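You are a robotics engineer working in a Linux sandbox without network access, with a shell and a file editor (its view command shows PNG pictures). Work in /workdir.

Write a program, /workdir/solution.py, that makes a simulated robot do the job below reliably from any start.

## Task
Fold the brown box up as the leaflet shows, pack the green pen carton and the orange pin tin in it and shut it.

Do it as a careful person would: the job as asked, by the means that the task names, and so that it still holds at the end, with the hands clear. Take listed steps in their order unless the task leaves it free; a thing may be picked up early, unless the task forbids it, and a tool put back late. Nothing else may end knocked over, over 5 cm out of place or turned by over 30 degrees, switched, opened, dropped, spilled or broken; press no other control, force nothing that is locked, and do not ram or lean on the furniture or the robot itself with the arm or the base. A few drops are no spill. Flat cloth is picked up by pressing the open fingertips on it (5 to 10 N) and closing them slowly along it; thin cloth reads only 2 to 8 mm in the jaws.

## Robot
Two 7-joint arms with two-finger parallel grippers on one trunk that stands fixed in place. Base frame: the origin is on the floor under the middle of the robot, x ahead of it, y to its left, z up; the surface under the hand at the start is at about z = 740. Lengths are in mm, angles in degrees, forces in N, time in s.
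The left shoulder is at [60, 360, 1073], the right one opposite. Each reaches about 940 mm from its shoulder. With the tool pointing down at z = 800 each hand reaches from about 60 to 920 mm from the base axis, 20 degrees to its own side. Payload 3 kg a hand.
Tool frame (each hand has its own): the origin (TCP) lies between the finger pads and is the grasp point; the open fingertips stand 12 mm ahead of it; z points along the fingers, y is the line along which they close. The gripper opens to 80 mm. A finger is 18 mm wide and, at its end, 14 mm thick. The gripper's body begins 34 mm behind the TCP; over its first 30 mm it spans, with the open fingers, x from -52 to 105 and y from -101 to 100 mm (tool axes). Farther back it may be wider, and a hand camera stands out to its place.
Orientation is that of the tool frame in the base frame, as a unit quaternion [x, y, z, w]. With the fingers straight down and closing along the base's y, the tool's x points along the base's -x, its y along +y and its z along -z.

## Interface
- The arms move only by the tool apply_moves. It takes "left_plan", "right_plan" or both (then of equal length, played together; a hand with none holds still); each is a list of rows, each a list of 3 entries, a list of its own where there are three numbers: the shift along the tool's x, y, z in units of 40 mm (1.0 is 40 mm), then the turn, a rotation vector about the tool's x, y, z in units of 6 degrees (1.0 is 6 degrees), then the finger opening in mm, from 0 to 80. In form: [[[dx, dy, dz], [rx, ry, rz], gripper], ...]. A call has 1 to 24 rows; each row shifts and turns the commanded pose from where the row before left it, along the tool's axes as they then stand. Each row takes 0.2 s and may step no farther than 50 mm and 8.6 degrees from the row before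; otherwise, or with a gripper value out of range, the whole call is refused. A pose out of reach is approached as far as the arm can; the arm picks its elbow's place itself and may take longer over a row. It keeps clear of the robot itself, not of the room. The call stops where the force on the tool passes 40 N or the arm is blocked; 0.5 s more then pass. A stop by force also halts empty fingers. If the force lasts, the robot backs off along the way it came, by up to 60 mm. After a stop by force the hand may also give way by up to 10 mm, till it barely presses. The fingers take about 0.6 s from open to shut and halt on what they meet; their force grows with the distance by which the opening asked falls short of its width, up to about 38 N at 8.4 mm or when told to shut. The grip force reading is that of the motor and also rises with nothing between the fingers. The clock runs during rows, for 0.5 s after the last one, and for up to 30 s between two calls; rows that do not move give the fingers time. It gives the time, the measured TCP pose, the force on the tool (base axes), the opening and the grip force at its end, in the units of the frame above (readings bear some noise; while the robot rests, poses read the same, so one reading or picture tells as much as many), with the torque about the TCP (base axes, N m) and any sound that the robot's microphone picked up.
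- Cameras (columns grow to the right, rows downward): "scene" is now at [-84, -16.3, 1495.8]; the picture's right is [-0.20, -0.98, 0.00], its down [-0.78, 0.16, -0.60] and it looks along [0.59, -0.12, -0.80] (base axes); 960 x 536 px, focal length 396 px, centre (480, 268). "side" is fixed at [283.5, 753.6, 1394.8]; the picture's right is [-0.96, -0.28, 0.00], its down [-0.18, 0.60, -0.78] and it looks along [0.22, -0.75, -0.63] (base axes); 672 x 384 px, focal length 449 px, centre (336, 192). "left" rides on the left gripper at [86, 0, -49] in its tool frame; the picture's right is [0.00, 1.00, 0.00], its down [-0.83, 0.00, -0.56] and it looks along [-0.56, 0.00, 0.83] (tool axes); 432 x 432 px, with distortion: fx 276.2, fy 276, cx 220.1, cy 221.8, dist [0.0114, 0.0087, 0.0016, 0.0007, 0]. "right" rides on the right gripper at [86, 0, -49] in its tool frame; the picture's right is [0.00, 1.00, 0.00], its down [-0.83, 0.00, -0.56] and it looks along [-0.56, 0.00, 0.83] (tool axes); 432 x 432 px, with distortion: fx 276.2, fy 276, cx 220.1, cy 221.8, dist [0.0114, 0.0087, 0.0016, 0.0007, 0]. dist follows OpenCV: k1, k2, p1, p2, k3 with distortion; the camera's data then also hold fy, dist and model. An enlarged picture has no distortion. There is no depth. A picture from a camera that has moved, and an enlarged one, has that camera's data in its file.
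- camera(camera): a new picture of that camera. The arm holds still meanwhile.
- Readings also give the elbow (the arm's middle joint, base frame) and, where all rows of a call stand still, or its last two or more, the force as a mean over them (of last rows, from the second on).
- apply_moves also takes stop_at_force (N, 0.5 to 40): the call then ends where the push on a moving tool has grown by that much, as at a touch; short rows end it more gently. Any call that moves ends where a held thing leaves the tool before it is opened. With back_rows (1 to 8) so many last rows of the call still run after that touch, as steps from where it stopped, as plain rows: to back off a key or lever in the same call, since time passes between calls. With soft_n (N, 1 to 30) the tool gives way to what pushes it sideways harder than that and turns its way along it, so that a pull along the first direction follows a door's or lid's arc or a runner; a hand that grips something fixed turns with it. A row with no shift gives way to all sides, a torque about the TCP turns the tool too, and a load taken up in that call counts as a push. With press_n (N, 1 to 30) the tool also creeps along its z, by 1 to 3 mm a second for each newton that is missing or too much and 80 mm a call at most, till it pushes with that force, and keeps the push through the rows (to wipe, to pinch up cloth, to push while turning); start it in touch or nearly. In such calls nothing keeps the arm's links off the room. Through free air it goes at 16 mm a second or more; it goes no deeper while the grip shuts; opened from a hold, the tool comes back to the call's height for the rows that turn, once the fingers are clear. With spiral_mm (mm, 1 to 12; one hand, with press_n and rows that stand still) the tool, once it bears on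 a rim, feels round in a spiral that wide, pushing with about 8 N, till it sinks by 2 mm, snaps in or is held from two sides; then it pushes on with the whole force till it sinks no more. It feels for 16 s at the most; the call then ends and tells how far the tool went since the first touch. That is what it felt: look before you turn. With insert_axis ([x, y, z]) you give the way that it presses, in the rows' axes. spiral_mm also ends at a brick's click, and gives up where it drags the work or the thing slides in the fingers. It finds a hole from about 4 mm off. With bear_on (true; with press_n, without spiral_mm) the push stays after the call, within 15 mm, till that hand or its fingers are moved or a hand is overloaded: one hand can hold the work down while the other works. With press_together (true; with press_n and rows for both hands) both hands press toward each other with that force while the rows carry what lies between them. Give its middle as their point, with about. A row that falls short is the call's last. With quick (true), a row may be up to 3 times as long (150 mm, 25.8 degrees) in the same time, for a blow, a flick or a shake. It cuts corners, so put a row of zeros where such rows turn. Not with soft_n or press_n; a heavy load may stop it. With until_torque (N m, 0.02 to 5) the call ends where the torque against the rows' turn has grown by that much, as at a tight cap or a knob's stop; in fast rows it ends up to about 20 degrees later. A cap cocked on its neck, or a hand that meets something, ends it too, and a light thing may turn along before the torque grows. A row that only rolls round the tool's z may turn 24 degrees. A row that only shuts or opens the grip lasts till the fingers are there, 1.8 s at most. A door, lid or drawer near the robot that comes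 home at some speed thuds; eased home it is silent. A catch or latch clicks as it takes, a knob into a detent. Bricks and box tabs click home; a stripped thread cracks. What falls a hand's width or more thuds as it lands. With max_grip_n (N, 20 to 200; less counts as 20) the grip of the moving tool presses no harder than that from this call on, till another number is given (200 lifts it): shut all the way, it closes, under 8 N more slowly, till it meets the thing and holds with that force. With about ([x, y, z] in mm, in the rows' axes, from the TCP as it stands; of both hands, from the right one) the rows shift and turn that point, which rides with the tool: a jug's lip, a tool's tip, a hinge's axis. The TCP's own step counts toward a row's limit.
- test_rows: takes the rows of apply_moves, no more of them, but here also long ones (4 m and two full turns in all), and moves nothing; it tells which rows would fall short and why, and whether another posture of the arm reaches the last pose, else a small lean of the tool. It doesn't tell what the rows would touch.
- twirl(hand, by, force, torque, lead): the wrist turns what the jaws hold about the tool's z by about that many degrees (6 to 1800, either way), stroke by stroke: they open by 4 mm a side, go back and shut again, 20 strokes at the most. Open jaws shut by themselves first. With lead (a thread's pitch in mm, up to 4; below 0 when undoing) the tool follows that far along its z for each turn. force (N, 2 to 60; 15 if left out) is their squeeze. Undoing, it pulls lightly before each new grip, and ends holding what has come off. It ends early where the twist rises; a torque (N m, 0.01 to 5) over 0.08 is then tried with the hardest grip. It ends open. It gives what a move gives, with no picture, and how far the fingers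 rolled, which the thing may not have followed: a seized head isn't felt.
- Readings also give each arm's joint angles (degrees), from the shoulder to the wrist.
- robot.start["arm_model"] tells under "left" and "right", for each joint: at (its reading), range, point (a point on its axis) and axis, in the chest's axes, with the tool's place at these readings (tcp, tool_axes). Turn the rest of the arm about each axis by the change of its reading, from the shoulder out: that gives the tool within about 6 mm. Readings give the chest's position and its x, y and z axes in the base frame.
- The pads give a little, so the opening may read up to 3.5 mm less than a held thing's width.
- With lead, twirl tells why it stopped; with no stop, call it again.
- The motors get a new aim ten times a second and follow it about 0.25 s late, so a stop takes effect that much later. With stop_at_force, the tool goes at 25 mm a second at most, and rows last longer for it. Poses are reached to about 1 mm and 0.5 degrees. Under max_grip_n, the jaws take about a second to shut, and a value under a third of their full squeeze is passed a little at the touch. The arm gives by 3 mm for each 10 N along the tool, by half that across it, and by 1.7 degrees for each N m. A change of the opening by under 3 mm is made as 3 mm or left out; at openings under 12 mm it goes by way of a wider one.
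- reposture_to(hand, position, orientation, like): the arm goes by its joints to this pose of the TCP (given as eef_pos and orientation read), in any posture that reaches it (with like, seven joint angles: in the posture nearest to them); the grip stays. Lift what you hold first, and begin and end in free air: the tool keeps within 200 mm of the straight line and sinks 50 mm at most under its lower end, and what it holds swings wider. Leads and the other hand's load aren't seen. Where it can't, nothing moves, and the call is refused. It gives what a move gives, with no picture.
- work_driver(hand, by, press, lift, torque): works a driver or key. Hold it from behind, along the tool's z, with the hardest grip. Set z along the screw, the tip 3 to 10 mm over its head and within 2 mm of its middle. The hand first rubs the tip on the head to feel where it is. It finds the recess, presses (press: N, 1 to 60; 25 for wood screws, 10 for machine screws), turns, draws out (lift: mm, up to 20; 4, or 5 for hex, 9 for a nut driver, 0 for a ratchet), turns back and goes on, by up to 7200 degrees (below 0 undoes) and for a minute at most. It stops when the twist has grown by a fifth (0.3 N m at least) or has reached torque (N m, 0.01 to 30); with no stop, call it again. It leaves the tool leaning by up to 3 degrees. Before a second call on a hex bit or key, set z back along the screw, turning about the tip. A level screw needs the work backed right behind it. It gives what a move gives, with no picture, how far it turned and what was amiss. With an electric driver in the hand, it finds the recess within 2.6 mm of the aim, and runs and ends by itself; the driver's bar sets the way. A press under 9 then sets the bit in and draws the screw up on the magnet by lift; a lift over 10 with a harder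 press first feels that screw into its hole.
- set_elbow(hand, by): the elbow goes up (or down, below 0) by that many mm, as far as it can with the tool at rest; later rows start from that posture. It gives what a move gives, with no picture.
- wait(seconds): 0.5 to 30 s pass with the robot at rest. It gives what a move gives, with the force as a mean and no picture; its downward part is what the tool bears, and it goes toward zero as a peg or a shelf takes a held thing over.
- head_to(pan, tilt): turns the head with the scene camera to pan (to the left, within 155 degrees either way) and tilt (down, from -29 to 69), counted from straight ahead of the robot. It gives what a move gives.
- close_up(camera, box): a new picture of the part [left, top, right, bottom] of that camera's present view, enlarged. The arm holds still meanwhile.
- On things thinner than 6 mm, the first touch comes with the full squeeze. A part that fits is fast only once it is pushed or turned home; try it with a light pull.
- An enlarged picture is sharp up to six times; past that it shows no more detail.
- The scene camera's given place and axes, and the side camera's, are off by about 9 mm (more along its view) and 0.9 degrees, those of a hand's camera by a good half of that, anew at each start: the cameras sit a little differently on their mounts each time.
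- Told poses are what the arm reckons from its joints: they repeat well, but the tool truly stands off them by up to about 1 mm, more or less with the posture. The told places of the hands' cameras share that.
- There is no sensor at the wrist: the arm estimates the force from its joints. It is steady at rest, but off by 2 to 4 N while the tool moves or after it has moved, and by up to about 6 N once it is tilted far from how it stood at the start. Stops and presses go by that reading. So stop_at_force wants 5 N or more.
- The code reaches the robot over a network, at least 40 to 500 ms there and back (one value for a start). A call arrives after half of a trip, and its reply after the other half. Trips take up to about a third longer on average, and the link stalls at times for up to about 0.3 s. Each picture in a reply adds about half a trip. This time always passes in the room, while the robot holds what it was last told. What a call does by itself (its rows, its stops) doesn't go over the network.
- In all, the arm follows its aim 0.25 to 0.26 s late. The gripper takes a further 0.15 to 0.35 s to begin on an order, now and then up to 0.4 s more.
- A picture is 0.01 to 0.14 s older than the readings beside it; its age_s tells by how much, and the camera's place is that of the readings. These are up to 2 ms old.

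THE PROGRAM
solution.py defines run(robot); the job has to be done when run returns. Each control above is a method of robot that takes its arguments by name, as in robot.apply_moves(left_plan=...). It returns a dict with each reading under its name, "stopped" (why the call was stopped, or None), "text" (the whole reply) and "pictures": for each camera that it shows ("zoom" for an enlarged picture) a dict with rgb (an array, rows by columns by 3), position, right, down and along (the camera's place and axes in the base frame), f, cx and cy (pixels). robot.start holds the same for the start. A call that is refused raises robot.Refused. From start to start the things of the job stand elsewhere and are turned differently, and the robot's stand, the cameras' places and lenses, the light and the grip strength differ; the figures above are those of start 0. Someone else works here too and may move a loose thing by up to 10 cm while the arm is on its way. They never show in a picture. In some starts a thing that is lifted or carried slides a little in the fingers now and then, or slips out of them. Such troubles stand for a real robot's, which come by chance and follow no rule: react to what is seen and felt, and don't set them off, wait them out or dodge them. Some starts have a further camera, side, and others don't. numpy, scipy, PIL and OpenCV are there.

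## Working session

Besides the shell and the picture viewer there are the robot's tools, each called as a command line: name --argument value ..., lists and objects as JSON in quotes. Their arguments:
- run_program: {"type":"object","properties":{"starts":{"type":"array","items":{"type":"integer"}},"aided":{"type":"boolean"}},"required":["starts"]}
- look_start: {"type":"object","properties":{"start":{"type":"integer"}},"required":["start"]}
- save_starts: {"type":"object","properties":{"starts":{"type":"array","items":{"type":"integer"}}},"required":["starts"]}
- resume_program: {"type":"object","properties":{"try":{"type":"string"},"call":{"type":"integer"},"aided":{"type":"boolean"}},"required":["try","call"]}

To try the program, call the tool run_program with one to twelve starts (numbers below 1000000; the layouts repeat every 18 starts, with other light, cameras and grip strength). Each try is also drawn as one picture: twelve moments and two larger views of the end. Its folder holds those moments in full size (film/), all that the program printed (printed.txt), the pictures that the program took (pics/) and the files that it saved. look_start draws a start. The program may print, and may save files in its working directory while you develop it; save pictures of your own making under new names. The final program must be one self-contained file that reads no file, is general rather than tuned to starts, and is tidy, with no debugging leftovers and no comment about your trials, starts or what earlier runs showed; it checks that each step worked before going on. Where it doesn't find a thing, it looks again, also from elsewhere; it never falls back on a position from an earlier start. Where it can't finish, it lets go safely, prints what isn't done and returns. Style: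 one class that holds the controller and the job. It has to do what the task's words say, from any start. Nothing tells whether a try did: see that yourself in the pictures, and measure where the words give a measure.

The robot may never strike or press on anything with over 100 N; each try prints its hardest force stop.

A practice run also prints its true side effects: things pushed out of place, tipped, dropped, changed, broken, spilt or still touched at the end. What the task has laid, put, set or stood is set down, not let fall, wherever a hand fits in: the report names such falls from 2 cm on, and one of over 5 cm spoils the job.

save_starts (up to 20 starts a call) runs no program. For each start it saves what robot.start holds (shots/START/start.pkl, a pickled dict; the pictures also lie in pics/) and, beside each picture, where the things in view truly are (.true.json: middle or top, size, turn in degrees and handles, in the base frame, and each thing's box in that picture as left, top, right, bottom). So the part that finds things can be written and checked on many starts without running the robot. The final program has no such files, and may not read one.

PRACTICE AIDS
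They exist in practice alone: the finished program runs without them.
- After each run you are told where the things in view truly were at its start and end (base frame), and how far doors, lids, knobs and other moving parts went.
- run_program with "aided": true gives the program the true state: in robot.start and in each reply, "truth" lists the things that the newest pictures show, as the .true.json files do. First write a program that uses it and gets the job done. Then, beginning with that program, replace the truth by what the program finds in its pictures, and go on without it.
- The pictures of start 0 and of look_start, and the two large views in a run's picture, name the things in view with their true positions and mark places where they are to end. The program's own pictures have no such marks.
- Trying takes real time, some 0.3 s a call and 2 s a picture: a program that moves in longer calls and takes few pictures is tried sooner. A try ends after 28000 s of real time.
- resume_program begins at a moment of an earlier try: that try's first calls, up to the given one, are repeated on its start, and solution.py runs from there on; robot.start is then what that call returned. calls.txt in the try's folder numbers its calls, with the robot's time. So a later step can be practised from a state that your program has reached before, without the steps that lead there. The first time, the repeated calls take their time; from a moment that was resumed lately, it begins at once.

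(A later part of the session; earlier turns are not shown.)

```bash
cd /workdir && ls && wc -l src/*.py && cat b.sh ed.py && cat src/a_model.py src/b_move.py
```

```text
__pycache__
b.sh
dev
ed.py
loc.py
m0.png
m1.png
m2.png
mk.sh
mont.py
pics
runs
shots
sim.py
solution.py
src
start0
t1.py
t2.py
t3.py
t4.py
t5.py
t6.py
t7.py
t8.py
t_col.py
t_geo.py
t_guard.py
t_kin.py
t_like.py
t_list.py
t_m.py
t_plan.py
t_post.py
t_rect.py
t_tin.py
t_top.py
t_v2.py
t_vis.py
v1.py
  263 src/a_model.py
  141 src/b_move.py
  237 src/c_see.py
  173 src/d_room.py
  345 src/e_fold.py
 1159 total
#!/bin/sh
# b.sh [dev files]: builds solution.py
cat src/a_model.py src/b_move.py src/c_see.py src/d_room.py src/e_fold.py "$@" > solution.py
python -m py_compile solution.py
import glob
def sub(a,b,n=1):
    hit=[p for p in glob.glob('/workdir/src/*.py') if a in open(p).read()]
    assert len(hit)==1,(len(hit),a[:70]); t=open(hit[0]).read(); assert n==0 or t.count(a)==n,(t.count(a),a[:70]); open(hit[0],'w').write(t.replace(a,b))
"""Folds the brown box as its leaflet shows, packs the pen carton and the pin tin, and shuts it.

Lengths are in mm, angles in degrees. Work on the box is described in the box's own frame: the origin
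is on the table under the middle of its floor, y runs from the front wall to the lid and z is up.
A "place" is x, y and yaw on the table. A hand's position is that of the middle between its fingertips.
"""
from contextlib import suppress
from itertools import product
from types import SimpleNamespace

import cv2
import numpy as np
from scipy.ndimage import distance_transform_edt, map_coordinates
from scipy.optimize import least_squares
from scipy.spatial.transform import Rotation

EX, EY, EZ = np.eye(3)
TABLE = 740.0


# ---------------------------------------------------------------- geometry

def rot(axis, angle):
    return cv2.Rodrigues(np.radians(angle) * np.asarray(axis, float))[0]


def pose(position, turn=np.eye(3)):
    result = np.eye(4)
    result[:3, :3], result[:3, 3] = turn, position
    return result


def frame(place, height=0.0):
    return pose([place[0], place[1], TABLE + height], rot(EZ, place[2]))


def carried(transform, points):
    return np.asarray(points, float) @ transform[:3, :3].T + transform[:3, 3]


def spread(places, points):
    """The x and y of points, given in a thing's own frame, for each of the thing's places."""
    places, points = np.asarray(places, float)[..., None, :], np.asarray(points, float)
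    cos, sin = np.cos(np.radians(places[..., 2])), np.sin(np.radians(places[..., 2]))
    return np.stack([places[..., 0] + cos * points[:, 0] - sin * points[:, 1],
                     places[..., 1] + sin * points[:, 0] + cos * points[:, 1]], -1)


def apart(a, b):
    """The distance and the angle between two poses."""
    return (np.linalg.norm(a[:3, 3] - b[:3, 3]),
            np.degrees(Rotation.from_matrix(a[:3, :3].T @ b[:3, :3]).magnitude()))


def between(a, b, share):
    turn = Rotation.from_matrix(a[:3, :3].T @ b[:3, :3]).as_rotvec()
    return pose(a[:3, 3] + share * (b[:3, 3] - a[:3, 3]),
                a[:3, :3] @ Rotation.from_rotvec(share * turn).as_matrix())


def ray(angle):
    """The direction that rises by this angle from y toward z."""
    return rot(EX, angle) @ EY


# ---------------------------------------------------------------- the robot

HANDS = ("left", "right")
OUTWARD = {"left": 1, "right": -1}
SHOULDER = {hand: np.array([60.0, 360.0 * OUTWARD[hand]]) for hand in HANDS}
REACH = (285, 760)          # from shoulder to wrist, seen from above
ELBOW_OUT = np.array([[-126, 40, 121, 160, -44, 53, 32], [-35, 49, 49, 80, -38, 68, 19]])
ELBOW_OUT_AT = (350, 720)   # how far straight ahead of the shoulder these two postures hold the tool
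TIP = 12.3                  # from the TCP to the fingertips
THICK, WIDE = 14.5, 17.5    # a fingertip, along and across the line of closing
ALONG = np.diag([-1.0, 1.0, -1.0])                                       # fingers close along y
ACROSS = {hand: rot(EZ, -90 * OUTWARD[hand]) @ ALONG for hand in HANDS}  # along x, camera outward
PARKED = {hand: pose([400, 540 * OUTWARD[hand], 1060], rot(EZ, -45 * OUTWARD[hand]) @ ALONG)
          for hand in HANDS}


def hand_hull(position, turn, opening):
    """The outermost points of the fingertips, the gripper's body and its camera."""
    points = [(x, y * (opening / 2 + THICK), 0) for x, y in product((-9, 9), (-1, 1))]
    points += [(x, y, -46) for x, y in product((-30, 30), (-101, 101))] + [(-52, 0, -56), (105, 0, -60)]
    return carried(pose(position, turn), points)


# ---------------------------------------------------------------- the box and the goods

def band(half, y0, y1, half_at_end=None):
    end = half_at_end or half
    return [(-half, y0), (half, y0), (end, y1), (-end, y1)]


def panel(parent, hinge, axis, outline):
    """A piece of card that folds up about an axis; points along its rim are kept for finding it."""
    corners = np.array([(x, y, 0.0) for x, y in outline])
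    hinge, axis = np.array([*hinge, 0.0]), np.array(axis, float)
    out, rim = np.cross(EZ, axis), []
    for a, b in zip(corners, np.roll(corners, -1, 0)):
        length = np.linalg.norm(b - a)
        along, count = (b - a) / length, max(1, int(length / 6))
        normal = np.cross(along, EZ) * np.sign(np.cross(along, EZ) @ (a - corners.mean(0)))
        rim += [(a + (b - a) * (i + 0.5) / count, along, normal) for i in range(count)]
    return SimpleNamespace(parent=parent, hinge=hinge, axis=axis, out=out, rim=np.array(rim),
                           length=((corners - hinge) @ out).max(),
                           solid=np.vstack([corners - CARD / 2 * EZ, corners + CARD / 2 * EZ]))


CARD = 3.0
WALL = 55.1                 # from hinge to hinge
LID = 153.1
HALF_X, HALF_Y = 91.5, 81.5
WALL_TOP = np.array([0.0, -79.0, 58.3])
SIDES = {"left": -1, "right": 1}
ENDS = {"front": -1, "back": 1}
PANELS = {
    "floor": panel(None, (0, 0), EX, band(HALF_X, -HALF_Y, HALF_Y)),
    "front wall": panel("floor", (0, -HALF_Y), -EX, band(93, -HALF_Y, -136.6)),
    "wall top": panel("front wall", (0, -136.6), -EX, band(89, -136.6, -143.4)),
    "inner wall": panel("wall top", (0, -143.4), -EX, band(89, -143.4, -196.3, 86.3)),
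    "back wall": panel("floor", (0, HALF_Y), EX, band(HALF_X, HALF_Y, 136.6)),
    "lid": panel("back wall", (0, 136.6), EX, band(87, 136.6, 289.7)),
    "lid flap": panel("lid", (0, 289.7), EX, band(82.3, 289.7, 335.5, 70.8)),
}
EAR = np.array([(94.5, 78.3), (144.8, 78.3), (144.8, 117.5), (135, 137.8), (94.5, 137.8)])
WING = np.array([(87, 141.5), (100, 145.3), (110.5, 154), (120, 166), (134.3, 193.5), (134.3, 263.4), (87, 282.5)])
for _side, _k in SIDES.items():
    PANELS[f"{_side} side"] = panel("floor", (_k * HALF_X, 20), -_k * EY, [
        (_k * HALF_X, -78.3), (_k * 146.7, -78.3), (_k * 146.7, 78.3), (_k * HALF_X, 78.3)])
    PANELS[f"{_side} lid wing"] = panel("lid", (_k * 87, 232), -_k * EY, WING * (_k, 1))
    for _end, _m in ENDS.items():
        PANELS[f"{_side} {_end} ear"] = panel(f"{_side} side", (0, _m * 78.3), _m * EX, EAR * (_k, _m))


def panel_frames(place, angles):
    frames = {"floor": frame(place, CARD / 2)}
    for name, angle in angles.items():
        part = PANELS[name]
        turn = rot(part.axis, angle)
        frames[name] = frames[part.parent] @ pose(part.hinge - turn @ part.hinge, turn)
    return frames


def good(width, outline):
    return SimpleNamespace(width=width, outline=np.array(outline, float),
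                           solid=np.array([(x, y, z) for x, y in outline for z in (0, 18)], float))


CARTON, TIN = "green pen carton", "orange pin tin"
GOODS = {CARTON: good(42, list(product((-70, -35, 0, 35, 70), (-21, 21)))),
         TIN: good(54, [(rot(EZ, angle) @ EX)[:2] * 27 for angle in range(0, 360, 15)])}
GRASP_HEIGHT = 7.0


def station(outline, support, *stands):
    """The room that a step takes: the card's outline, what must rest on the table, the hands' farthest stands."""
    hull = np.vstack([hand_hull(position, turn, opening) for _, position, turn, opening in stands])
    corners = np.array(outline, float)
    rim = np.vstack([np.linspace(a, b, 5)[:-1] for a, b in zip(corners, np.roll(corners, -1, 0))])
    return SimpleNamespace(points=np.vstack([np.c_[rim, np.zeros(len(rim))], hull]), support=np.array(support),
                           wrists=[(hand, position - 220 * turn[:, 2]) for hand, position, turn, _ in stands])


FLAT = [(-88, -200), (88, -200), (147, -138), (147, 138), (135, 264), (71, 336),
        (-71, 336), (-135, 264), (-147, 138), (-147, -138)]
TRAY = [(-94, -84), (94, -84), (135, 190), (135, 264), (71, 336), (-71, 336), (-135, 264), (-135, 190)]
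STATIONS = {
    **{f"{side} side": station(FLAT, band(70, -80, 150), ("left", (-52 * k, 95, 3), ALONG, 80),
                               ("right", (170 * k, 20, 0), ACROSS["right"], 0),
                               ("right", (170 * k, -55, 3), ACROSS["right"], 0)) for side, k in SIDES.items()},
    "front": station(FLAT, band(70, -170, 200), ("left", (0, 148, 3), ALONG, 80), ("right", (0, -245, 3), ALONG, 44),
                     *(("right", (99 * k, -152, 17), ACROSS["right"], 70) for k in SIDES.values())),
    "back ears": station(TRAY, band(80, -85, 85), ("right", WALL_TOP, ACROSS["right"], 80),
                         *(("left", (99 * k, 152, 17), ACROSS["left"], 70) for k in SIDES.values())),
    "lid flap": station(TRAY, band(70, -85, 200), ("right", (0, 156, 5), ACROSS["right"], 70),
                        ("left", (0, 356, 0), ALONG, 0)),
    **{f"{side} lid wing": station(TRAY, band(70, -85, 200), ("right", (0, 156, 5), ACROSS["right"], 70),
                                   ("left", (158 * k, 236, 0), ACROSS["left"], 0)) for side, k in SIDES.items()},
    "lid": station(TRAY, band(85, -82, 82), ("right", (0, -78, 28), ALONG, 40),
                   ("right", WALL_TOP, rot(EX, 45) @ ACROSS["right"], 60),
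                   ("left", (0, 380, 50), rot(EX, -30) @ ALONG, 0), ("left", (0, 45, 60), ALONG, 80)),
}
STAGES = (["left side", "right side", "front"], ["back ears", "lid flap", "left lid wing", "right lid wing"], ["lid"])


# ---------------------------------------------------------------- pictures and the map of the table

def develop(camera, picture):
    """A picture without distortion, sorted by how its colours differ from the table's green."""
    lens = np.array([[picture["f"], 0, picture["cx"]], [0, picture.get("fy", picture["f"]), picture["cy"]], [0, 0, 1]])
    rgb = picture["rgb"]
    if "dist" in picture:
        rgb = cv2.undistort(rgb, lens, np.asarray(picture["dist"], float))
    red, green, blue = np.log(cv2.GaussianBlur(rgb.astype(np.float32), (0, 0), 0.7) + 4).transpose(2, 0, 1)
    warm, cold, lit = red - green, blue - green, red > np.log(30)
    greenish = (warm < -0.06) & (warm > -0.33) & (cold < -0.03) & (green > np.log(70))
    warm -= np.median(np.append(warm[greenish], [-0.16] * 300))
    cold -= np.median(np.append(cold[greenish], [-0.14] * 300))
    tin = (warm > 0.58) & (cold < -0.38) & (red > np.log(55))
    card = (warm > 0.2) & (warm - cold > 0.3) & lit & ~tin
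    table = (abs(warm) < 0.12) & (abs(cold) < 0.11) & lit
    carton = (warm < -0.22) & (cold < -0.05) & (green > np.log(35))
    axes = np.array([picture["right"], picture["down"], picture["along"]]).T
    return SimpleNamespace(camera=camera, lens=lens, pose=pose(picture["position"], axes), light=green,
                           brown=warm - cold / 2, card=card, table=table, masks={CARTON: carton, TIN: tin},
                           vote=np.where(card, 1, np.where(table, -1, -0.25)).astype(np.float32))


def sample(image, pixels):
    return map_coordinates(image, [pixels[..., 1], pixels[..., 0]], order=1, mode="nearest", output=float)


def paint(canvas, points):
    """Fills the convex hull of these pixels."""
    cv2.fillConvexPoly(canvas, cv2.convexHull((np.clip(points, -3000, 3000) * 16).astype(np.int32)), 1, shift=4)
    return canvas


def card_edges(view, pixels, normals, reach):
    """How far out along each normal the card's edge lies, and where there is one within reach."""
    steps = np.arange(-reach - 3, reach + 3.1, 0.5)
    line = pixels[:, None] + steps[:, None] * normals[:, None]
    brown = sample(view.brown, line)
    plausible = (sample(view.card, line)[:, :-12] > 0.5) & (brown[:, :-12] - brown[:, 12:] > 0.17)
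    fall = (brown[:, 4:-8] - brown[:, 8:-4]) * plausible * (1 - 0.3 * (steps[6:-6] / reach) ** 2)
    best = fall.argmax(1)
    window = np.take_along_axis(brown, best[:, None] + np.arange(13), 1)
    inner, outer = window[:, :2].mean(1, keepdims=True), window[:, -2:].mean(1, keepdims=True)
    share = np.clip((window - outer) / np.maximum(inner - outer, 0.05), 0, 1)
    return steps[best] + (share.sum(1) - 0.5) / 2, fall.max(1) > 0.07


CELL = 3.0
MAP_CORNER = np.array([120.0, -560.0])
MAP_POINTS = MAP_CORNER + CELL * np.stack(np.meshgrid(np.arange(310), np.arange(470)), -1)
PLACES = np.array(list(product(range(270, 721, 10), range(-240, 361, 10), range(-30, 31, 6))), float)


def cells(points):
    return (np.asarray(points)[..., :2] - MAP_CORNER) / CELL


def empty_map():
    return np.zeros(MAP_POINTS.shape[:2], np.uint8)


def distance_to(mask):
    """For each cell of the map, the distance to the marked area; below zero within it."""
    mask = mask.astype(bool)
    return CELL * (distance_transform_edt(~mask) - distance_transform_edt(mask))


def least(distances, places, points):
    """For each place of a thing, the least value of a distance map at the thing's points."""
    return sample(distances, cells(spread(places, points))).min(-1)


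def reach_margin(hand, wrists):
    distance = np.linalg.norm(wrists - SHOULDER[hand], axis=-1)
    return np.minimum(distance - REACH[0], REACH[1] - distance)


class BoxJob:
    """The controller and the job.

    A move that is stopped raises InterruptedError, upon which the step is tried afresh from what is
    then seen. RuntimeError ends the job.
    """

    def __init__(self, robot):
        self.robot = robot
        self.now = robot.start
        self.aim = {hand: self.tcp(hand) for hand in HANDS}
        self.opening = dict.fromkeys(HANDS, 80.0)
        self.working = set()
        self.clicks = 0
        self.mount = {camera: np.zeros(6) for camera in ("scene", *HANDS)}
        self.place = np.zeros(3)
        self.angle = {name: 0.0 for name in PANELS if name != "floor"}
        self.goods = {}
        self.clear = self.support = None

    # ------------------------------------------------------------ moving

    def call(self, control, **arguments):
        self.now = getattr(self.robot, control)(**arguments)
        self.clicks += self.now["text"].count("click")
        return self.now

    def wait(self, seconds):
        self.call("wait", seconds=seconds)

    def tcp(self, hand):
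        return pose(self.now[f"{hand}_eef_pos"], Rotation.from_quat(self.now[f"{hand}_orientation"]).as_matrix())

    def at(self, position, turn, place=None):
        """The TCP's pose that has the fingertips at a position in the box's frame, or in that of a place."""
        return frame(self.place if place is None else place) @ pose(position - TIP * turn[:, 2], turn)

    def tip(self, hand, measured=False):
        """Where in the box's frame the fingertips are told to be, or are, and how the hand is turned."""
        tool = np.linalg.inv(frame(self.place)) @ (self.tcp(hand) if measured else self.aim[hand])
        return tool[:3, 3] + TIP * tool[:3, 2], tool[:3, :3]

    def play(self, paths, step=30.0, turn=7.0, hold=0, feel=None):
        """Moves hands through their poses together; with feel (N), tells whether a touch ended it."""
        marks = {hand: [self.aim[hand]] for hand in paths}
        for goals in zip(*paths.values()):
            legs = [(marks[hand][-1], goal) for hand, goal in zip(paths, goals)]
            count = int(np.ceil(max(1, np.max([np.divide(apart(*leg), (step, turn)) for leg in legs]) - 1e-6)))
            for hand, leg in zip(paths, legs):
                marks[hand] += [between(*leg, (i + 1) / count) for i in range(count)]
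        rows = {}
        for hand, poses in marks.items():
            poses += poses[-1:] * hold
            shifts = [np.linalg.inv(a) @ b for a, b in zip(poses, poses[1:])]
            rows[f"{hand}_plan"] = [[(shift[:3, 3] / 40).tolist(),
                                     (Rotation.from_matrix(shift[:3, :3]).as_rotvec(degrees=True) / 6).tolist(),
                                     float(self.opening[hand])] for shift in shifts]
        for first in range(0, len(shifts), 24):
            arguments = {name: plan[first:first + 24] for name, plan in rows.items()}
            stopped = self.call("apply_moves", **arguments, **({"stop_at_force": feel} if feel else {}))["stopped"]
            if stopped:
                self.aim = {hand: self.tcp(hand) for hand in HANDS}
                if feel:
                    return True
                raise InterruptedError(stopped)
        self.aim.update({hand: poses[-1] for hand, poses in marks.items()})
        return False

    def move(self, hand, *poses, opening=None, **how):
        if opening is not None:
            self.opening[hand] = opening
        return self.play({hand: poses or [self.aim[hand]]}, **how)

    def grip(self, hand, opening):
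        opens = opening > self.opening[hand]
        self.move(hand, opening=opening, hold=4)
        if opens:
            self.aim[hand] = self.tcp(hand)

    def rise(self, hand, height=90.0):
        position, turn = self.tip(hand)
        if position[2] < height - 1:
            self.move(hand, self.at([*position[:2], height], turn), step=25)
        if apart(self.aim[hand], self.tcp(hand))[0] > 2.5:
            self.aim[hand] = self.tcp(hand)

    def hop(self, hand, position, turn, opening=None, over=85.0, place=None):
        """Up, across and down to a position. A hand that comes from its parking place sets its elbow out."""
        if hand not in self.working:
            above = self.at([*position[:2], max(position[2], 200)], turn, place)
            self.move(hand, above, step=45, turn=8.5)
            self.set_elbow(hand, above)
            self.working.add(hand)
        self.rise(hand, over)
        self.move(hand, self.at([*position[:2], max(position[2], over)], turn, place), self.at(position, turn, place),
                  opening=opening, step=40, turn=8.5)

    def set_elbow(self, hand, goal):
        """Takes the posture with the elbow outward, which leaves the other arm the most room."""
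        x, y = goal[:2, 3] - SHOULDER[hand]
        bearing = -OUTWARD[hand] * np.degrees(np.arctan2(y, x))
        yaw = -OUTWARD[hand] * np.degrees(np.arctan2(-goal[1, 0], -goal[0, 0]))
        joints = np.array([np.interp(np.hypot(x, y), ELBOW_OUT_AT, ends) for ends in ELBOW_OUT.T])
        joints[[0, 6]] += bearing, bearing - yaw
        with suppress(self.robot.Refused):
            self.call("reposture_to", hand=hand, position=goal[:3, 3].tolist(), like=joints.tolist(),
                      orientation=Rotation.from_matrix(goal[:3, :3]).as_quat().tolist())
        self.aim[hand] = self.tcp(hand)

    def park(self, *hands):
        hands = [hand for hand in hands if apart(self.aim[hand], PARKED[hand])[0] > 20]
        for hand in hands:
            self.rise(hand, 200)
            self.working.discard(hand)
        if hands:
            self.play({hand: [PARKED[hand]] for hand in hands}, step=45, turn=8.5)

    def withdraw(self):
        """Lets go, and draws both hands back along their fingers and away."""
        for hand in sorted(self.working, reverse=True):
            with suppress(InterruptedError):
                self.grip(hand, min(80, max(self.opening[hand], self.now[f"{hand}_opening"] + 16)))
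            with suppress(InterruptedError):
                self.move(hand, self.aim[hand] @ pose([0, 0, -60]), step=12)
        for hand in HANDS:
            with suppress(InterruptedError):
                self.park(hand)

    def touch(self, hand, height):
        """Lowers the fingertips onto what is expected at this height, and tells where they meet it."""
        position, turn = self.tip(hand)
        depths = (4, 2.8, 1.7, 0.7, -0.3, -1.3, -2.3)
        self.move(hand, *(self.at([*position[:2], height + depth], turn) for depth in depths), step=8)
        return self.tip(hand, measured=True)[0][2]

    def hold(self, hand, position, turn, opening=80, depth=6.5, over=85.0):
        """Holds the card down with the fingertips, by aiming this far below the touch."""
        self.hop(hand, position + 10 * EZ, turn, opening, over)
        self.move(hand, self.at([*position[:2], self.touch(hand, position[2]) - depth], turn), step=1.2)
```

```bash
cd /workdir && cat src/c_see.py
```

```text
    # ------------------------------------------------------------ seeing

    def picture(self, camera):
        return develop(camera, self.call("camera", camera=camera)["pictures"][camera])

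    def camera_pose(self, view):
        mount = self.mount[view.camera]
        return view.pose @ pose(mount[:3], rot(mount[3:], 1))

    def project(self, view, points):
        camera = self.camera_pose(view)
        rays = (points - camera[:3, 3]) @ camera[:3, :3] @ view.lens.T
        return rays[..., :2] / np.maximum(rays[..., 2:], 20)

    def from_above(self, view, image):
        """An image as it falls on the map of the table."""
        pixels = self.project(view, np.dstack([MAP_POINTS, empty_map() + TABLE])).astype(np.float32)
        return cv2.remap(image.astype(np.float32), pixels[..., 0], pixels[..., 1], cv2.INTER_LINEAR)

    def silhouette(self, view):
        canvas = np.zeros(view.card.shape, np.uint8)
        for name, transform in panel_frames(self.place, self.angle).items():
            paint(canvas, self.project(view, carried(transform, PANELS[name].solid)))
        return canvas

    def rims(self, view, names):
        """Points on these panels' rims: their panel, their place on it, their pixel and its outward normal."""
        frames, found = panel_frames(self.place, self.angle), []
        for name in names:
            points, along, outward = PANELS[name].rim.transpose(1, 0, 2)
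            middle, ahead, beyond, above = (self.project(view, carried(frames[name], points + shift))
                                            for shift in (0, along, outward, EZ))
            normals = (ahead - middle)[:, ::-1] * (1, -1)
            normals *= (np.sign(((beyond - middle) * normals).sum(1)) / (np.hypot(*normals.T) + 1e-9))[:, None]
            points = points + np.sign(((above - middle) * normals).sum(1))[:, None] * CARD / 2 * EZ
            pixels = self.project(view, carried(frames[name], points))
            shown = np.all((pixels > 5) & (pixels < np.array(view.card.shape[::-1]) - 6), 1)
            found.append([part[shown] for part in (np.full(len(points), list(PANELS).index(name)),
                                                   points, pixels, normals)])
        return [np.concatenate(parts) for parts in zip(*found)]

    def contour(self, view):
        """Those rim points that lie on the box's silhouette."""
        rims, covered = self.rims(view, PANELS), self.silhouette(view)
        outer = sum(sample(covered, rims[2] + out * rims[3]) for out in (2.5, 5)) < 0.5
        return [part[outer] for part in rims]

    def likeness(self, view, names=()):
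        """How well the model covers the brown in a picture, and these panels' rims lie on edges."""
        score = float((self.silhouette(view) * view.vote).sum())
        if names:
            _, _, pixels, normals = self.rims(view, names)
            contrast = abs(sample(view.light, pixels + 3 * normals) - sample(view.light, pixels - 3 * normals))
            score += 60 * np.minimum(contrast, 0.4).sum()
        return score

    def scan(self, view, names):
        """Tries every angle of each of these panels and keeps the best."""
        for name in names:
            scores = {}
            for angle in range(-9 if "ear" in name else 0, 136, 3):
                self.angle[name] = float(angle)
                scores[float(angle)] = self.likeness(view, [name])
            self.angle[name] = max(scores, key=scores.get)

    def climb(self, view):
        """Shifts and turns the model while that makes it cover the brown better."""
        best = self.likeness(view)
        for size in (16, 6):
            improved = True
            while improved:
                improved = False
                for step in np.vstack([np.eye(3), -np.eye(3)]) * (size, size, size / 4):
                    self.place = self.place + step
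                    score = self.likeness(view)
                    if score > best:
                        best, improved = score, True
                    else:
                        self.place = self.place - step

    def fit(self, views, cameras=()):
        """Fits the box's place, its bent creases and these cameras' mounts to the card's edges."""
        bent = [name for name, angle in self.angle.items() if angle]
        values = np.concatenate([self.place, [self.angle[name] for name in bent], *map(self.mount.get, cameras)])
        expected = np.append(values[:3 + len(bent)], np.zeros(6 * len(cameras)))
        trust = 1 / np.array([200, 200, 60] + [4] * len(bent) + [6, 6, 9, 0.6, 0.6, 0.6] * len(cameras)) ** 2

        def adopt(values):
            self.place = values[:3]
            self.angle.update(zip(bent, values[3:]))
            self.mount.update(zip(cameras, values[3 + len(bent):].reshape(-1, 6)))

        def errors(values):
            adopt(values)
            frames, result = panel_frames(self.place, self.angle), []
            frames = np.array([frames[name] for name in PANELS])
            for view, owners, points, pixels, normals in edges:
                points = np.einsum("nij,nj->ni", frames[owners, :3, :3], points) + frames[owners, :3, 3]
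                result.append(((self.project(view, points) - pixels) * normals).sum(1))
            return np.concatenate(result)

        for reach in (30, 20, 12, 8, 5, 4) if cameras else (14, 9, 6, 4, 4):
            edges = []
            for view in views:
                owners, points, pixels, normals = self.contour(view)
                offsets, found = card_edges(view, pixels, normals, reach)
                edges.append((view, owners[found], points[found], (pixels + offsets[:, None] * normals)[found],
                              normals[found]))
            error, change = errors(values), np.zeros(len(values))
            slopes = np.array([(errors(values + 0.02 * unit) - error) / 0.02 for unit in np.eye(len(values))])
            for _ in range(8):
                weighted = slopes / (2 + 2 * (6 * (error + change @ slopes) / reach) ** 2) ** 2
                change = -np.linalg.solve(weighted @ slopes.T + np.diag(trust),
                                          weighted @ error + trust * (values - expected))
            values = values + change
            adopt(values)

    def agrees(self, view):
        """Whether card lies just inside the model's silhouette and none just outside, where that can be seen."""
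        _, _, pixels, normals = self.contour(view)
        inside, outside = (sample(view.vote, pixels + out * normals) for out in (-3, 3))
        right, wrong = ((inside > 0.5) & (outside < 0)).sum(), ((inside < -0.7) | (outside > 0.7)).sum()
        return right > 25 and wrong < 0.2 * right

    def match(self, view, names=()):
        """Brings the model into line with a picture, after these panels were worked on."""
        for _ in range(2):
            self.scan(view, names)
            self.climb(view)
            self.fit([view])
        return self.agrees(view)

    def search(self, view):
        """Looks for the box, as it is now folded, all over the table."""
        votes, best = self.from_above(view, view.vote), (0, None)
        middle = np.array([450.0, 100.0])
        column, row = cells(middle).astype(int)
        for yaw in range(-180, 180, 5):
            self.place = np.array([*middle, yaw])
            shape = self.from_above(view, self.silhouette(view))
            kernel = np.pad(2 * shape - cv2.dilate(shape, np.ones((13, 13))), 125)[row:row + 251, column:column + 251]
            scores = cv2.filter2D(votes, -1, kernel, borderType=cv2.BORDER_CONSTANT)
            if scores.max() > best[0]:
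                best = scores.max(), np.array([*MAP_POINTS.reshape(-1, 2)[scores.argmax()], yaw])
        if best[1] is not None:
            self.place = best[1]
            self.match(view)
        return best[1] is not None

    def overview(self, pan=5):
        """A picture of the whole table, with the arms out of the way."""
        self.park(*HANDS)
        self.call("head_to", pan=pan, tilt=53)
        return self.picture("scene")

    def view_from(self, hand, position, turn, place=None):
        self.hop(hand, np.array(position, float), turn, over=position[2], place=place)
        return self.picture(hand)

    def look(self, hand, *names):
        """Measures the box with a hand's camera; if it isn't as expected, looks for it from afar first."""
        stand = (0, -90, 200) if hand == "right" else (0, 290 if self.angle["left back ear"] > 45 else 200, 200)
        for pan in (5, -15, 25, None):
            place, angles = self.place, dict(self.angle)
            if self.match(self.view_from(hand, stand, ACROSS[hand]), names):
                return
            self.place, self.angle = place, angles
            if pan is not None:
                view = self.overview(pan)
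                if not self.match(view, names) and not self.search(view):
                    self.place, self.angle = place, angles
        raise RuntimeError("the box can't be made out")

    def find_blank(self):
        """Finds the flat blank, and from its outline learns how the three cameras sit on their mounts."""
        for pan in (5, -15, 25, 5):
            self.mount = {camera: np.zeros(6) for camera in self.mount}
            views = [self.overview(pan)]
            if not self.search(views[0]):
                continue
            for hand, side in OUTWARD.items():
                for x, y, height, yaw in ((0, 165, 260, 90), (30, 95, 160, 90), (-50, 60, 200, 0)):
                    views.append(self.view_from(hand, (x, 68 + side * y, height), rot(EZ, -side * yaw) @ ALONG))
                self.park(hand)
            self.climb(views[-3])
            self.fit(views, list(self.mount))
            if all(map(self.agrees, views)):
                return
        raise RuntimeError("the blank can't be found")

    def spot(self, view, name):
        """The place of one of the goods in a picture, or None, and whether its whole outline fits there."""
        camera, solid = self.camera_pose(view), GOODS[name].solid
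        mask = cv2.morphologyEx(view.masks[name].astype(np.uint8), cv2.MORPH_CLOSE, np.ones((5, 5)))
        fan = np.array([(rot(EZ, angle) @ EX)[:2] for angle in range(0, 360, 10)]).T

        def errors(place, pixels):
            excess = (self.project(view, carried(frame(place, 1), solid)) @ fan).max(0) - (pixels @ fan).max(0)
            return excess - np.clip(excess.mean(), -1, 2.5)

        best = (np.inf, None)
        for blob in sorted(cv2.findContours(mask, cv2.RETR_EXTERNAL, cv2.CHAIN_APPROX_NONE)[0], key=len)[-8:]:
            pixels = blob[:, 0].astype(float)
            rays = np.c_[pixels, np.ones(len(pixels))] @ np.linalg.inv(view.lens).T @ camera[:3, :3].T
            depths = (TABLE + 12 - camera[2, 3]) / np.minimum(rays[:, 2], -0.05)
            middle, size, yaw = cv2.minAreaRect((camera[:3, 3] + depths[:, None] * rays)[:, :2].astype(np.float32))
            if min(size) < 15 or max(size) > 190 or sample(self.support, cells([middle]))[0] < -30:
                continue
            scale = depths.mean() / view.lens[0, 0]
            result = least_squares(errors, [*middle, yaw + 90 * (size[0] < size[1])], args=(pixels,),
                                   loss="soft_l1", max_nfev=30)
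            misfit = np.sqrt(np.mean(result.fun ** 2)) * scale / (1.5 + scale)
            if misfit < best[0]:
                best = misfit, result.x
        return best[1], best[0] < 1

    def survey(self):
        """Maps the table top and what stands on it, and finds the goods."""
        view = self.overview()
        table = (self.from_above(view, view.table) > 0.5).astype(np.uint8)
        own, card = (self.from_above(view, image) > 0.3 for image in (self.silhouette(view), view.card))
        _, labels, stats, _ = cv2.connectedComponentsWithStats(cv2.morphologyEx(table, cv2.MORPH_OPEN, np.ones((5, 5))))
        large = [label for label in range(1, len(stats)) if stats[label, cv2.CC_STAT_AREA] > 1500]
        if not large:
            raise RuntimeError("the table can't be made out")
        top = paint(empty_map(), np.argwhere(np.isin(labels, large))[:, ::-1])
        self.support = -distance_to(top)
        for name in GOODS:
            place, _ = self.spot(view, name)
            if place is not None:
                self.goods[name] = place
                shape = paint(np.zeros(view.card.shape, np.uint8),
                              self.project(view, carried(frame(place), GOODS[name].solid)))
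                own |= self.from_above(view, shape) > 0.5
        others = (self.support > 9) & (table == 0) & (distance_to(own) > np.where(card, 40, 12))
        self.clear = distance_to(cv2.morphologyEx(others.astype(np.uint8), cv2.MORPH_OPEN, np.ones((3, 3))))
```

```bash
cd /workdir && cat src/d_room.py
```

```text
    # ------------------------------------------------------------ making room

    def clearance(self, places, points):
        """How far points of a thing stay from what stands on the table; the leaflet leans back by half its height."""
        return sample(self.clear, cells(spread(places, points) - 0.5 * points[:, 2:] * (1, 0))).min(-1)

    def margin(self, name, places):
        """The least of clearance, support and reach that a step has with the box at these places."""
        room = STATIONS[name]
        margins = [self.clearance(places, room.points), least(self.support, places, room.support)]
        margins += [reach_margin(hand, spread(places, [wrist])[..., 0, :]) for hand, wrist in room.wrists]
        return np.min(margins, 0)

    def route(self, first):
        """A place for the box for each step from this one on, with as few shifts as leave enough room."""
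        place, route = self.place, {}
        for stage in STAGES:
            stage = stage if route else stage[stage.index(first):] if first in stage else []
            margins = {name: self.margin(name, PLACES) for name in stage}
            for i, name in enumerate(stage):
                for end in range(len(stage), i, -1):
                    shared = np.min([margins[other] for other in stage[i:end]], 0)
                    if shared.max() > 8:
                        break
                if min(self.margin(other, place) for other in stage[i:end]) < min(12, shared.max() - 6):
                    effort = np.linalg.norm((PLACES - place) * (1, 1, 3), axis=1)
                    place = PLACES[np.argmax(np.minimum(shared, 28) - 0.03 * effort - 0.25 * abs(PLACES[:, 2]))]
                route[name] = place
        return route

    def swept(self, route):
        """The distance map of the area that the card and the fingertips cover along a route."""
        area, previous = empty_map(), self.place
        for name, place in route.items():
            points = STATIONS[name].points
            paint(area, cells(spread(place, points[points[:, 2] < 25])))
            paint(area, cells(spread([previous, place], FLAT if name in STAGES[0] else TRAY).reshape(-1, 2)))
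            previous = place
        return distance_to(area)

    def make_room(self, name):
        """Puts goods that are in the way aside, and shifts the box to where this step can be done."""
        for _ in range(5):
            route = self.route(name)
            for item in GOODS:
                if item in self.goods and least(self.swept(route), self.goods[item], GOODS[item].outline) < 5:
                    self.insist(f"putting the {item} aside", lambda: self.put_aside(item, route))
            if np.array_equal(route[name], self.place):
                return
            try:
                self.drag(name, route[name])
            except InterruptedError:
                self.withdraw()
            self.look("right")
        if self.margin(name, self.place) < -10:
            raise RuntimeError("there is no room to work")

    def drag(self, name, goal):
        """Slides the blank under the holding hand, or the tray by its front wall."""
        if name in STAGES[0]:
            hand = "left"
            self.park("right")
            self.hold(hand, np.array([-25.0, 30.0, CARD]), ALONG, depth=4.5)
        else:
            hand = "right"
            self.park("left")
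            self.pinch_front_wall()
        shift = frame(goal) @ np.linalg.inv(frame(self.place))
        self.move(hand, shift @ self.aim[hand], step=12, turn=2, hold=2)
        self.place = goal
        if hand == "right":
            self.grip(hand, 40)
        self.rise(hand)
        self.park("left")

    # ------------------------------------------------------------ the goods

    def locate(self, name):
        """Measures one of the goods from right above it; if it isn't there, looks round for it."""
        elsewhere = [(0, -60, 260), (0, -260, 260), (180, -260, 260), (-120, -260, 260)]
        for stand in [None] * 4 + elsewhere + [None] * 3:
            if name in self.goods:
                x, y, _ = self.goods.pop(name)
                view = self.view_from("right", (0, 0, 120), ALONG, place=(x, y, 0))
                place, whole = self.spot(view, name)
                if place is not None:
                    self.goods[name] = place
                    if whole and np.hypot(place[0] - x, place[1] - y) < 30:
                        return place
            else:
                view = self.overview() if stand is None else self.view_from("right", stand, ALONG)
                place, _ = self.spot(view, name)
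                if place is not None:
                    self.goods[name] = place
        raise RuntimeError(f"the {name} can't be found")

    def grasp_margin(self, name, places, box):
        """How clear a hand on one of the goods stays of other things, of the other one and of the box's walls."""
        hull = hand_hull(GRASP_HEIGHT * EZ, ALONG, GOODS[name].width + 16)
        walls = paint(empty_map(), cells(spread(box, band(HALF_X + 3, -HALF_Y - 3, HALF_Y))))
        margins = [self.clearance(places, hull * (1, 1, 0.3)), reach_margin("right", places[:, :2])]
        if self.angle["front wall"] > 45 or box is not self.place:
            margins.append(least(distance_to(walls), places, hull[:8]))
        for other in self.goods.keys() - {name}:
            taken = distance_to(paint(empty_map(), cells(spread(self.goods[other], GOODS[other].outline))))
            margins.append(least(taken, places, np.vstack([GOODS[name].outline, hull[:4, :2]])) - 5)
        return np.min(margins, 0)

    def pick(self, name):
        """Takes one of the goods with the right hand."""
        self.park("left")
        self.move("right", opening=80)
        x, y, yaw = self.locate(name)
        yaws = [(yaw + 45) % 180 - 45] if name == CARTON else range(-30, 121, 15)
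        places = np.array([(x, y, yaw) for yaw in yaws], float)
        place = places[np.argmax(np.minimum(self.grasp_margin(name, places, self.place), 20)
                                 - 0.02 * abs(places[:, 2] - 45))]
        inside = self.in_box(name, 0) and self.angle["front wall"] > 45
        self.hop("right", 32 * EZ, ALONG, GOODS[name].width + (10 if inside else 16), place=place)
        if self.move("right", self.at((13 if inside else GRASP_HEIGHT + 1) * EZ, ALONG, place), step=4, feel=12):
            raise InterruptedError("the fingers met something")
        self.grip("right", GOODS[name].width - 8)
        self.check_grip(name)

    def check_grip(self, name):
        if abs(self.now["right_opening"] - GOODS[name].width + 1.5) > 4:
            raise InterruptedError(f"the {name} isn't in the fingers")

    def put(self, name, place, height, over):
        """Carries what the right hand holds to a place and sets it down there."""
        try:
            self.hop("right", (height + 14) * EZ, ALONG, over=over, place=place)
            self.check_grip(name)
        except InterruptedError:
            self.goods[name] = np.append(self.tcp("right")[:2, 3], 0)
            raise
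        self.move("right", self.at(height * EZ, ALONG, place), step=3, feel=10)
        self.goods[name] = np.array(place, float)
        self.grip("right", GOODS[name].width + 10)
        self.rise("right")

    def put_aside(self, name, route):
        area, outline = self.swept(route), GOODS[name].outline
        places = np.array(list(product(range(240, 800, 12), range(-420, int(route["lid"][1]) + 70, 12),
                                       range(-30, 121, 15))), float)
        room = np.min([least(area, places, outline) - 10, least(self.support, places, outline) - 10,
                       self.grasp_margin(name, places, route["lid"])], 0)
        effort = np.linalg.norm(places[:, :2] - self.goods[name][:2], axis=1)
        place = places[np.argmax(np.minimum(room, 20) - 0.02 * effort)]
        self.pick(name)
        self.put(name, place, GRASP_HEIGHT + 0.5, over=80 if self.angle["left side"] > 10 else 36)
        self.locate(name)
        return least(area, self.goods[name], outline) >= 5

    def in_box(self, name, margin):
        """Whether one of the goods lies within the walls, by this margin."""
        outline = np.c_[spread(self.goods[name], GOODS[name].outline), np.zeros(len(GOODS[name].outline))]
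        x, y, _ = carried(np.linalg.inv(frame(self.place)), outline).T
        return abs(x).max() < 92 - margin and -76 + margin < y.min() and y.max() < 80 - margin

    def pack(self, name):
        """Lays one of the goods in the box: the carton toward the front, the tin behind it."""
        y, yaw = (-17, 0) if name == CARTON else (36, 90)
        self.look("right")
        if name in self.goods and self.in_box(name, 5):
            self.locate(name)
            if self.in_box(name, 5):
                return True
        self.pick(name)
        self.put(name, [*spread(self.place, [(0, y)])[0], self.place[2] + yaw], 13, over=80)
        self.locate(name)
        return self.in_box(name, 5)
```

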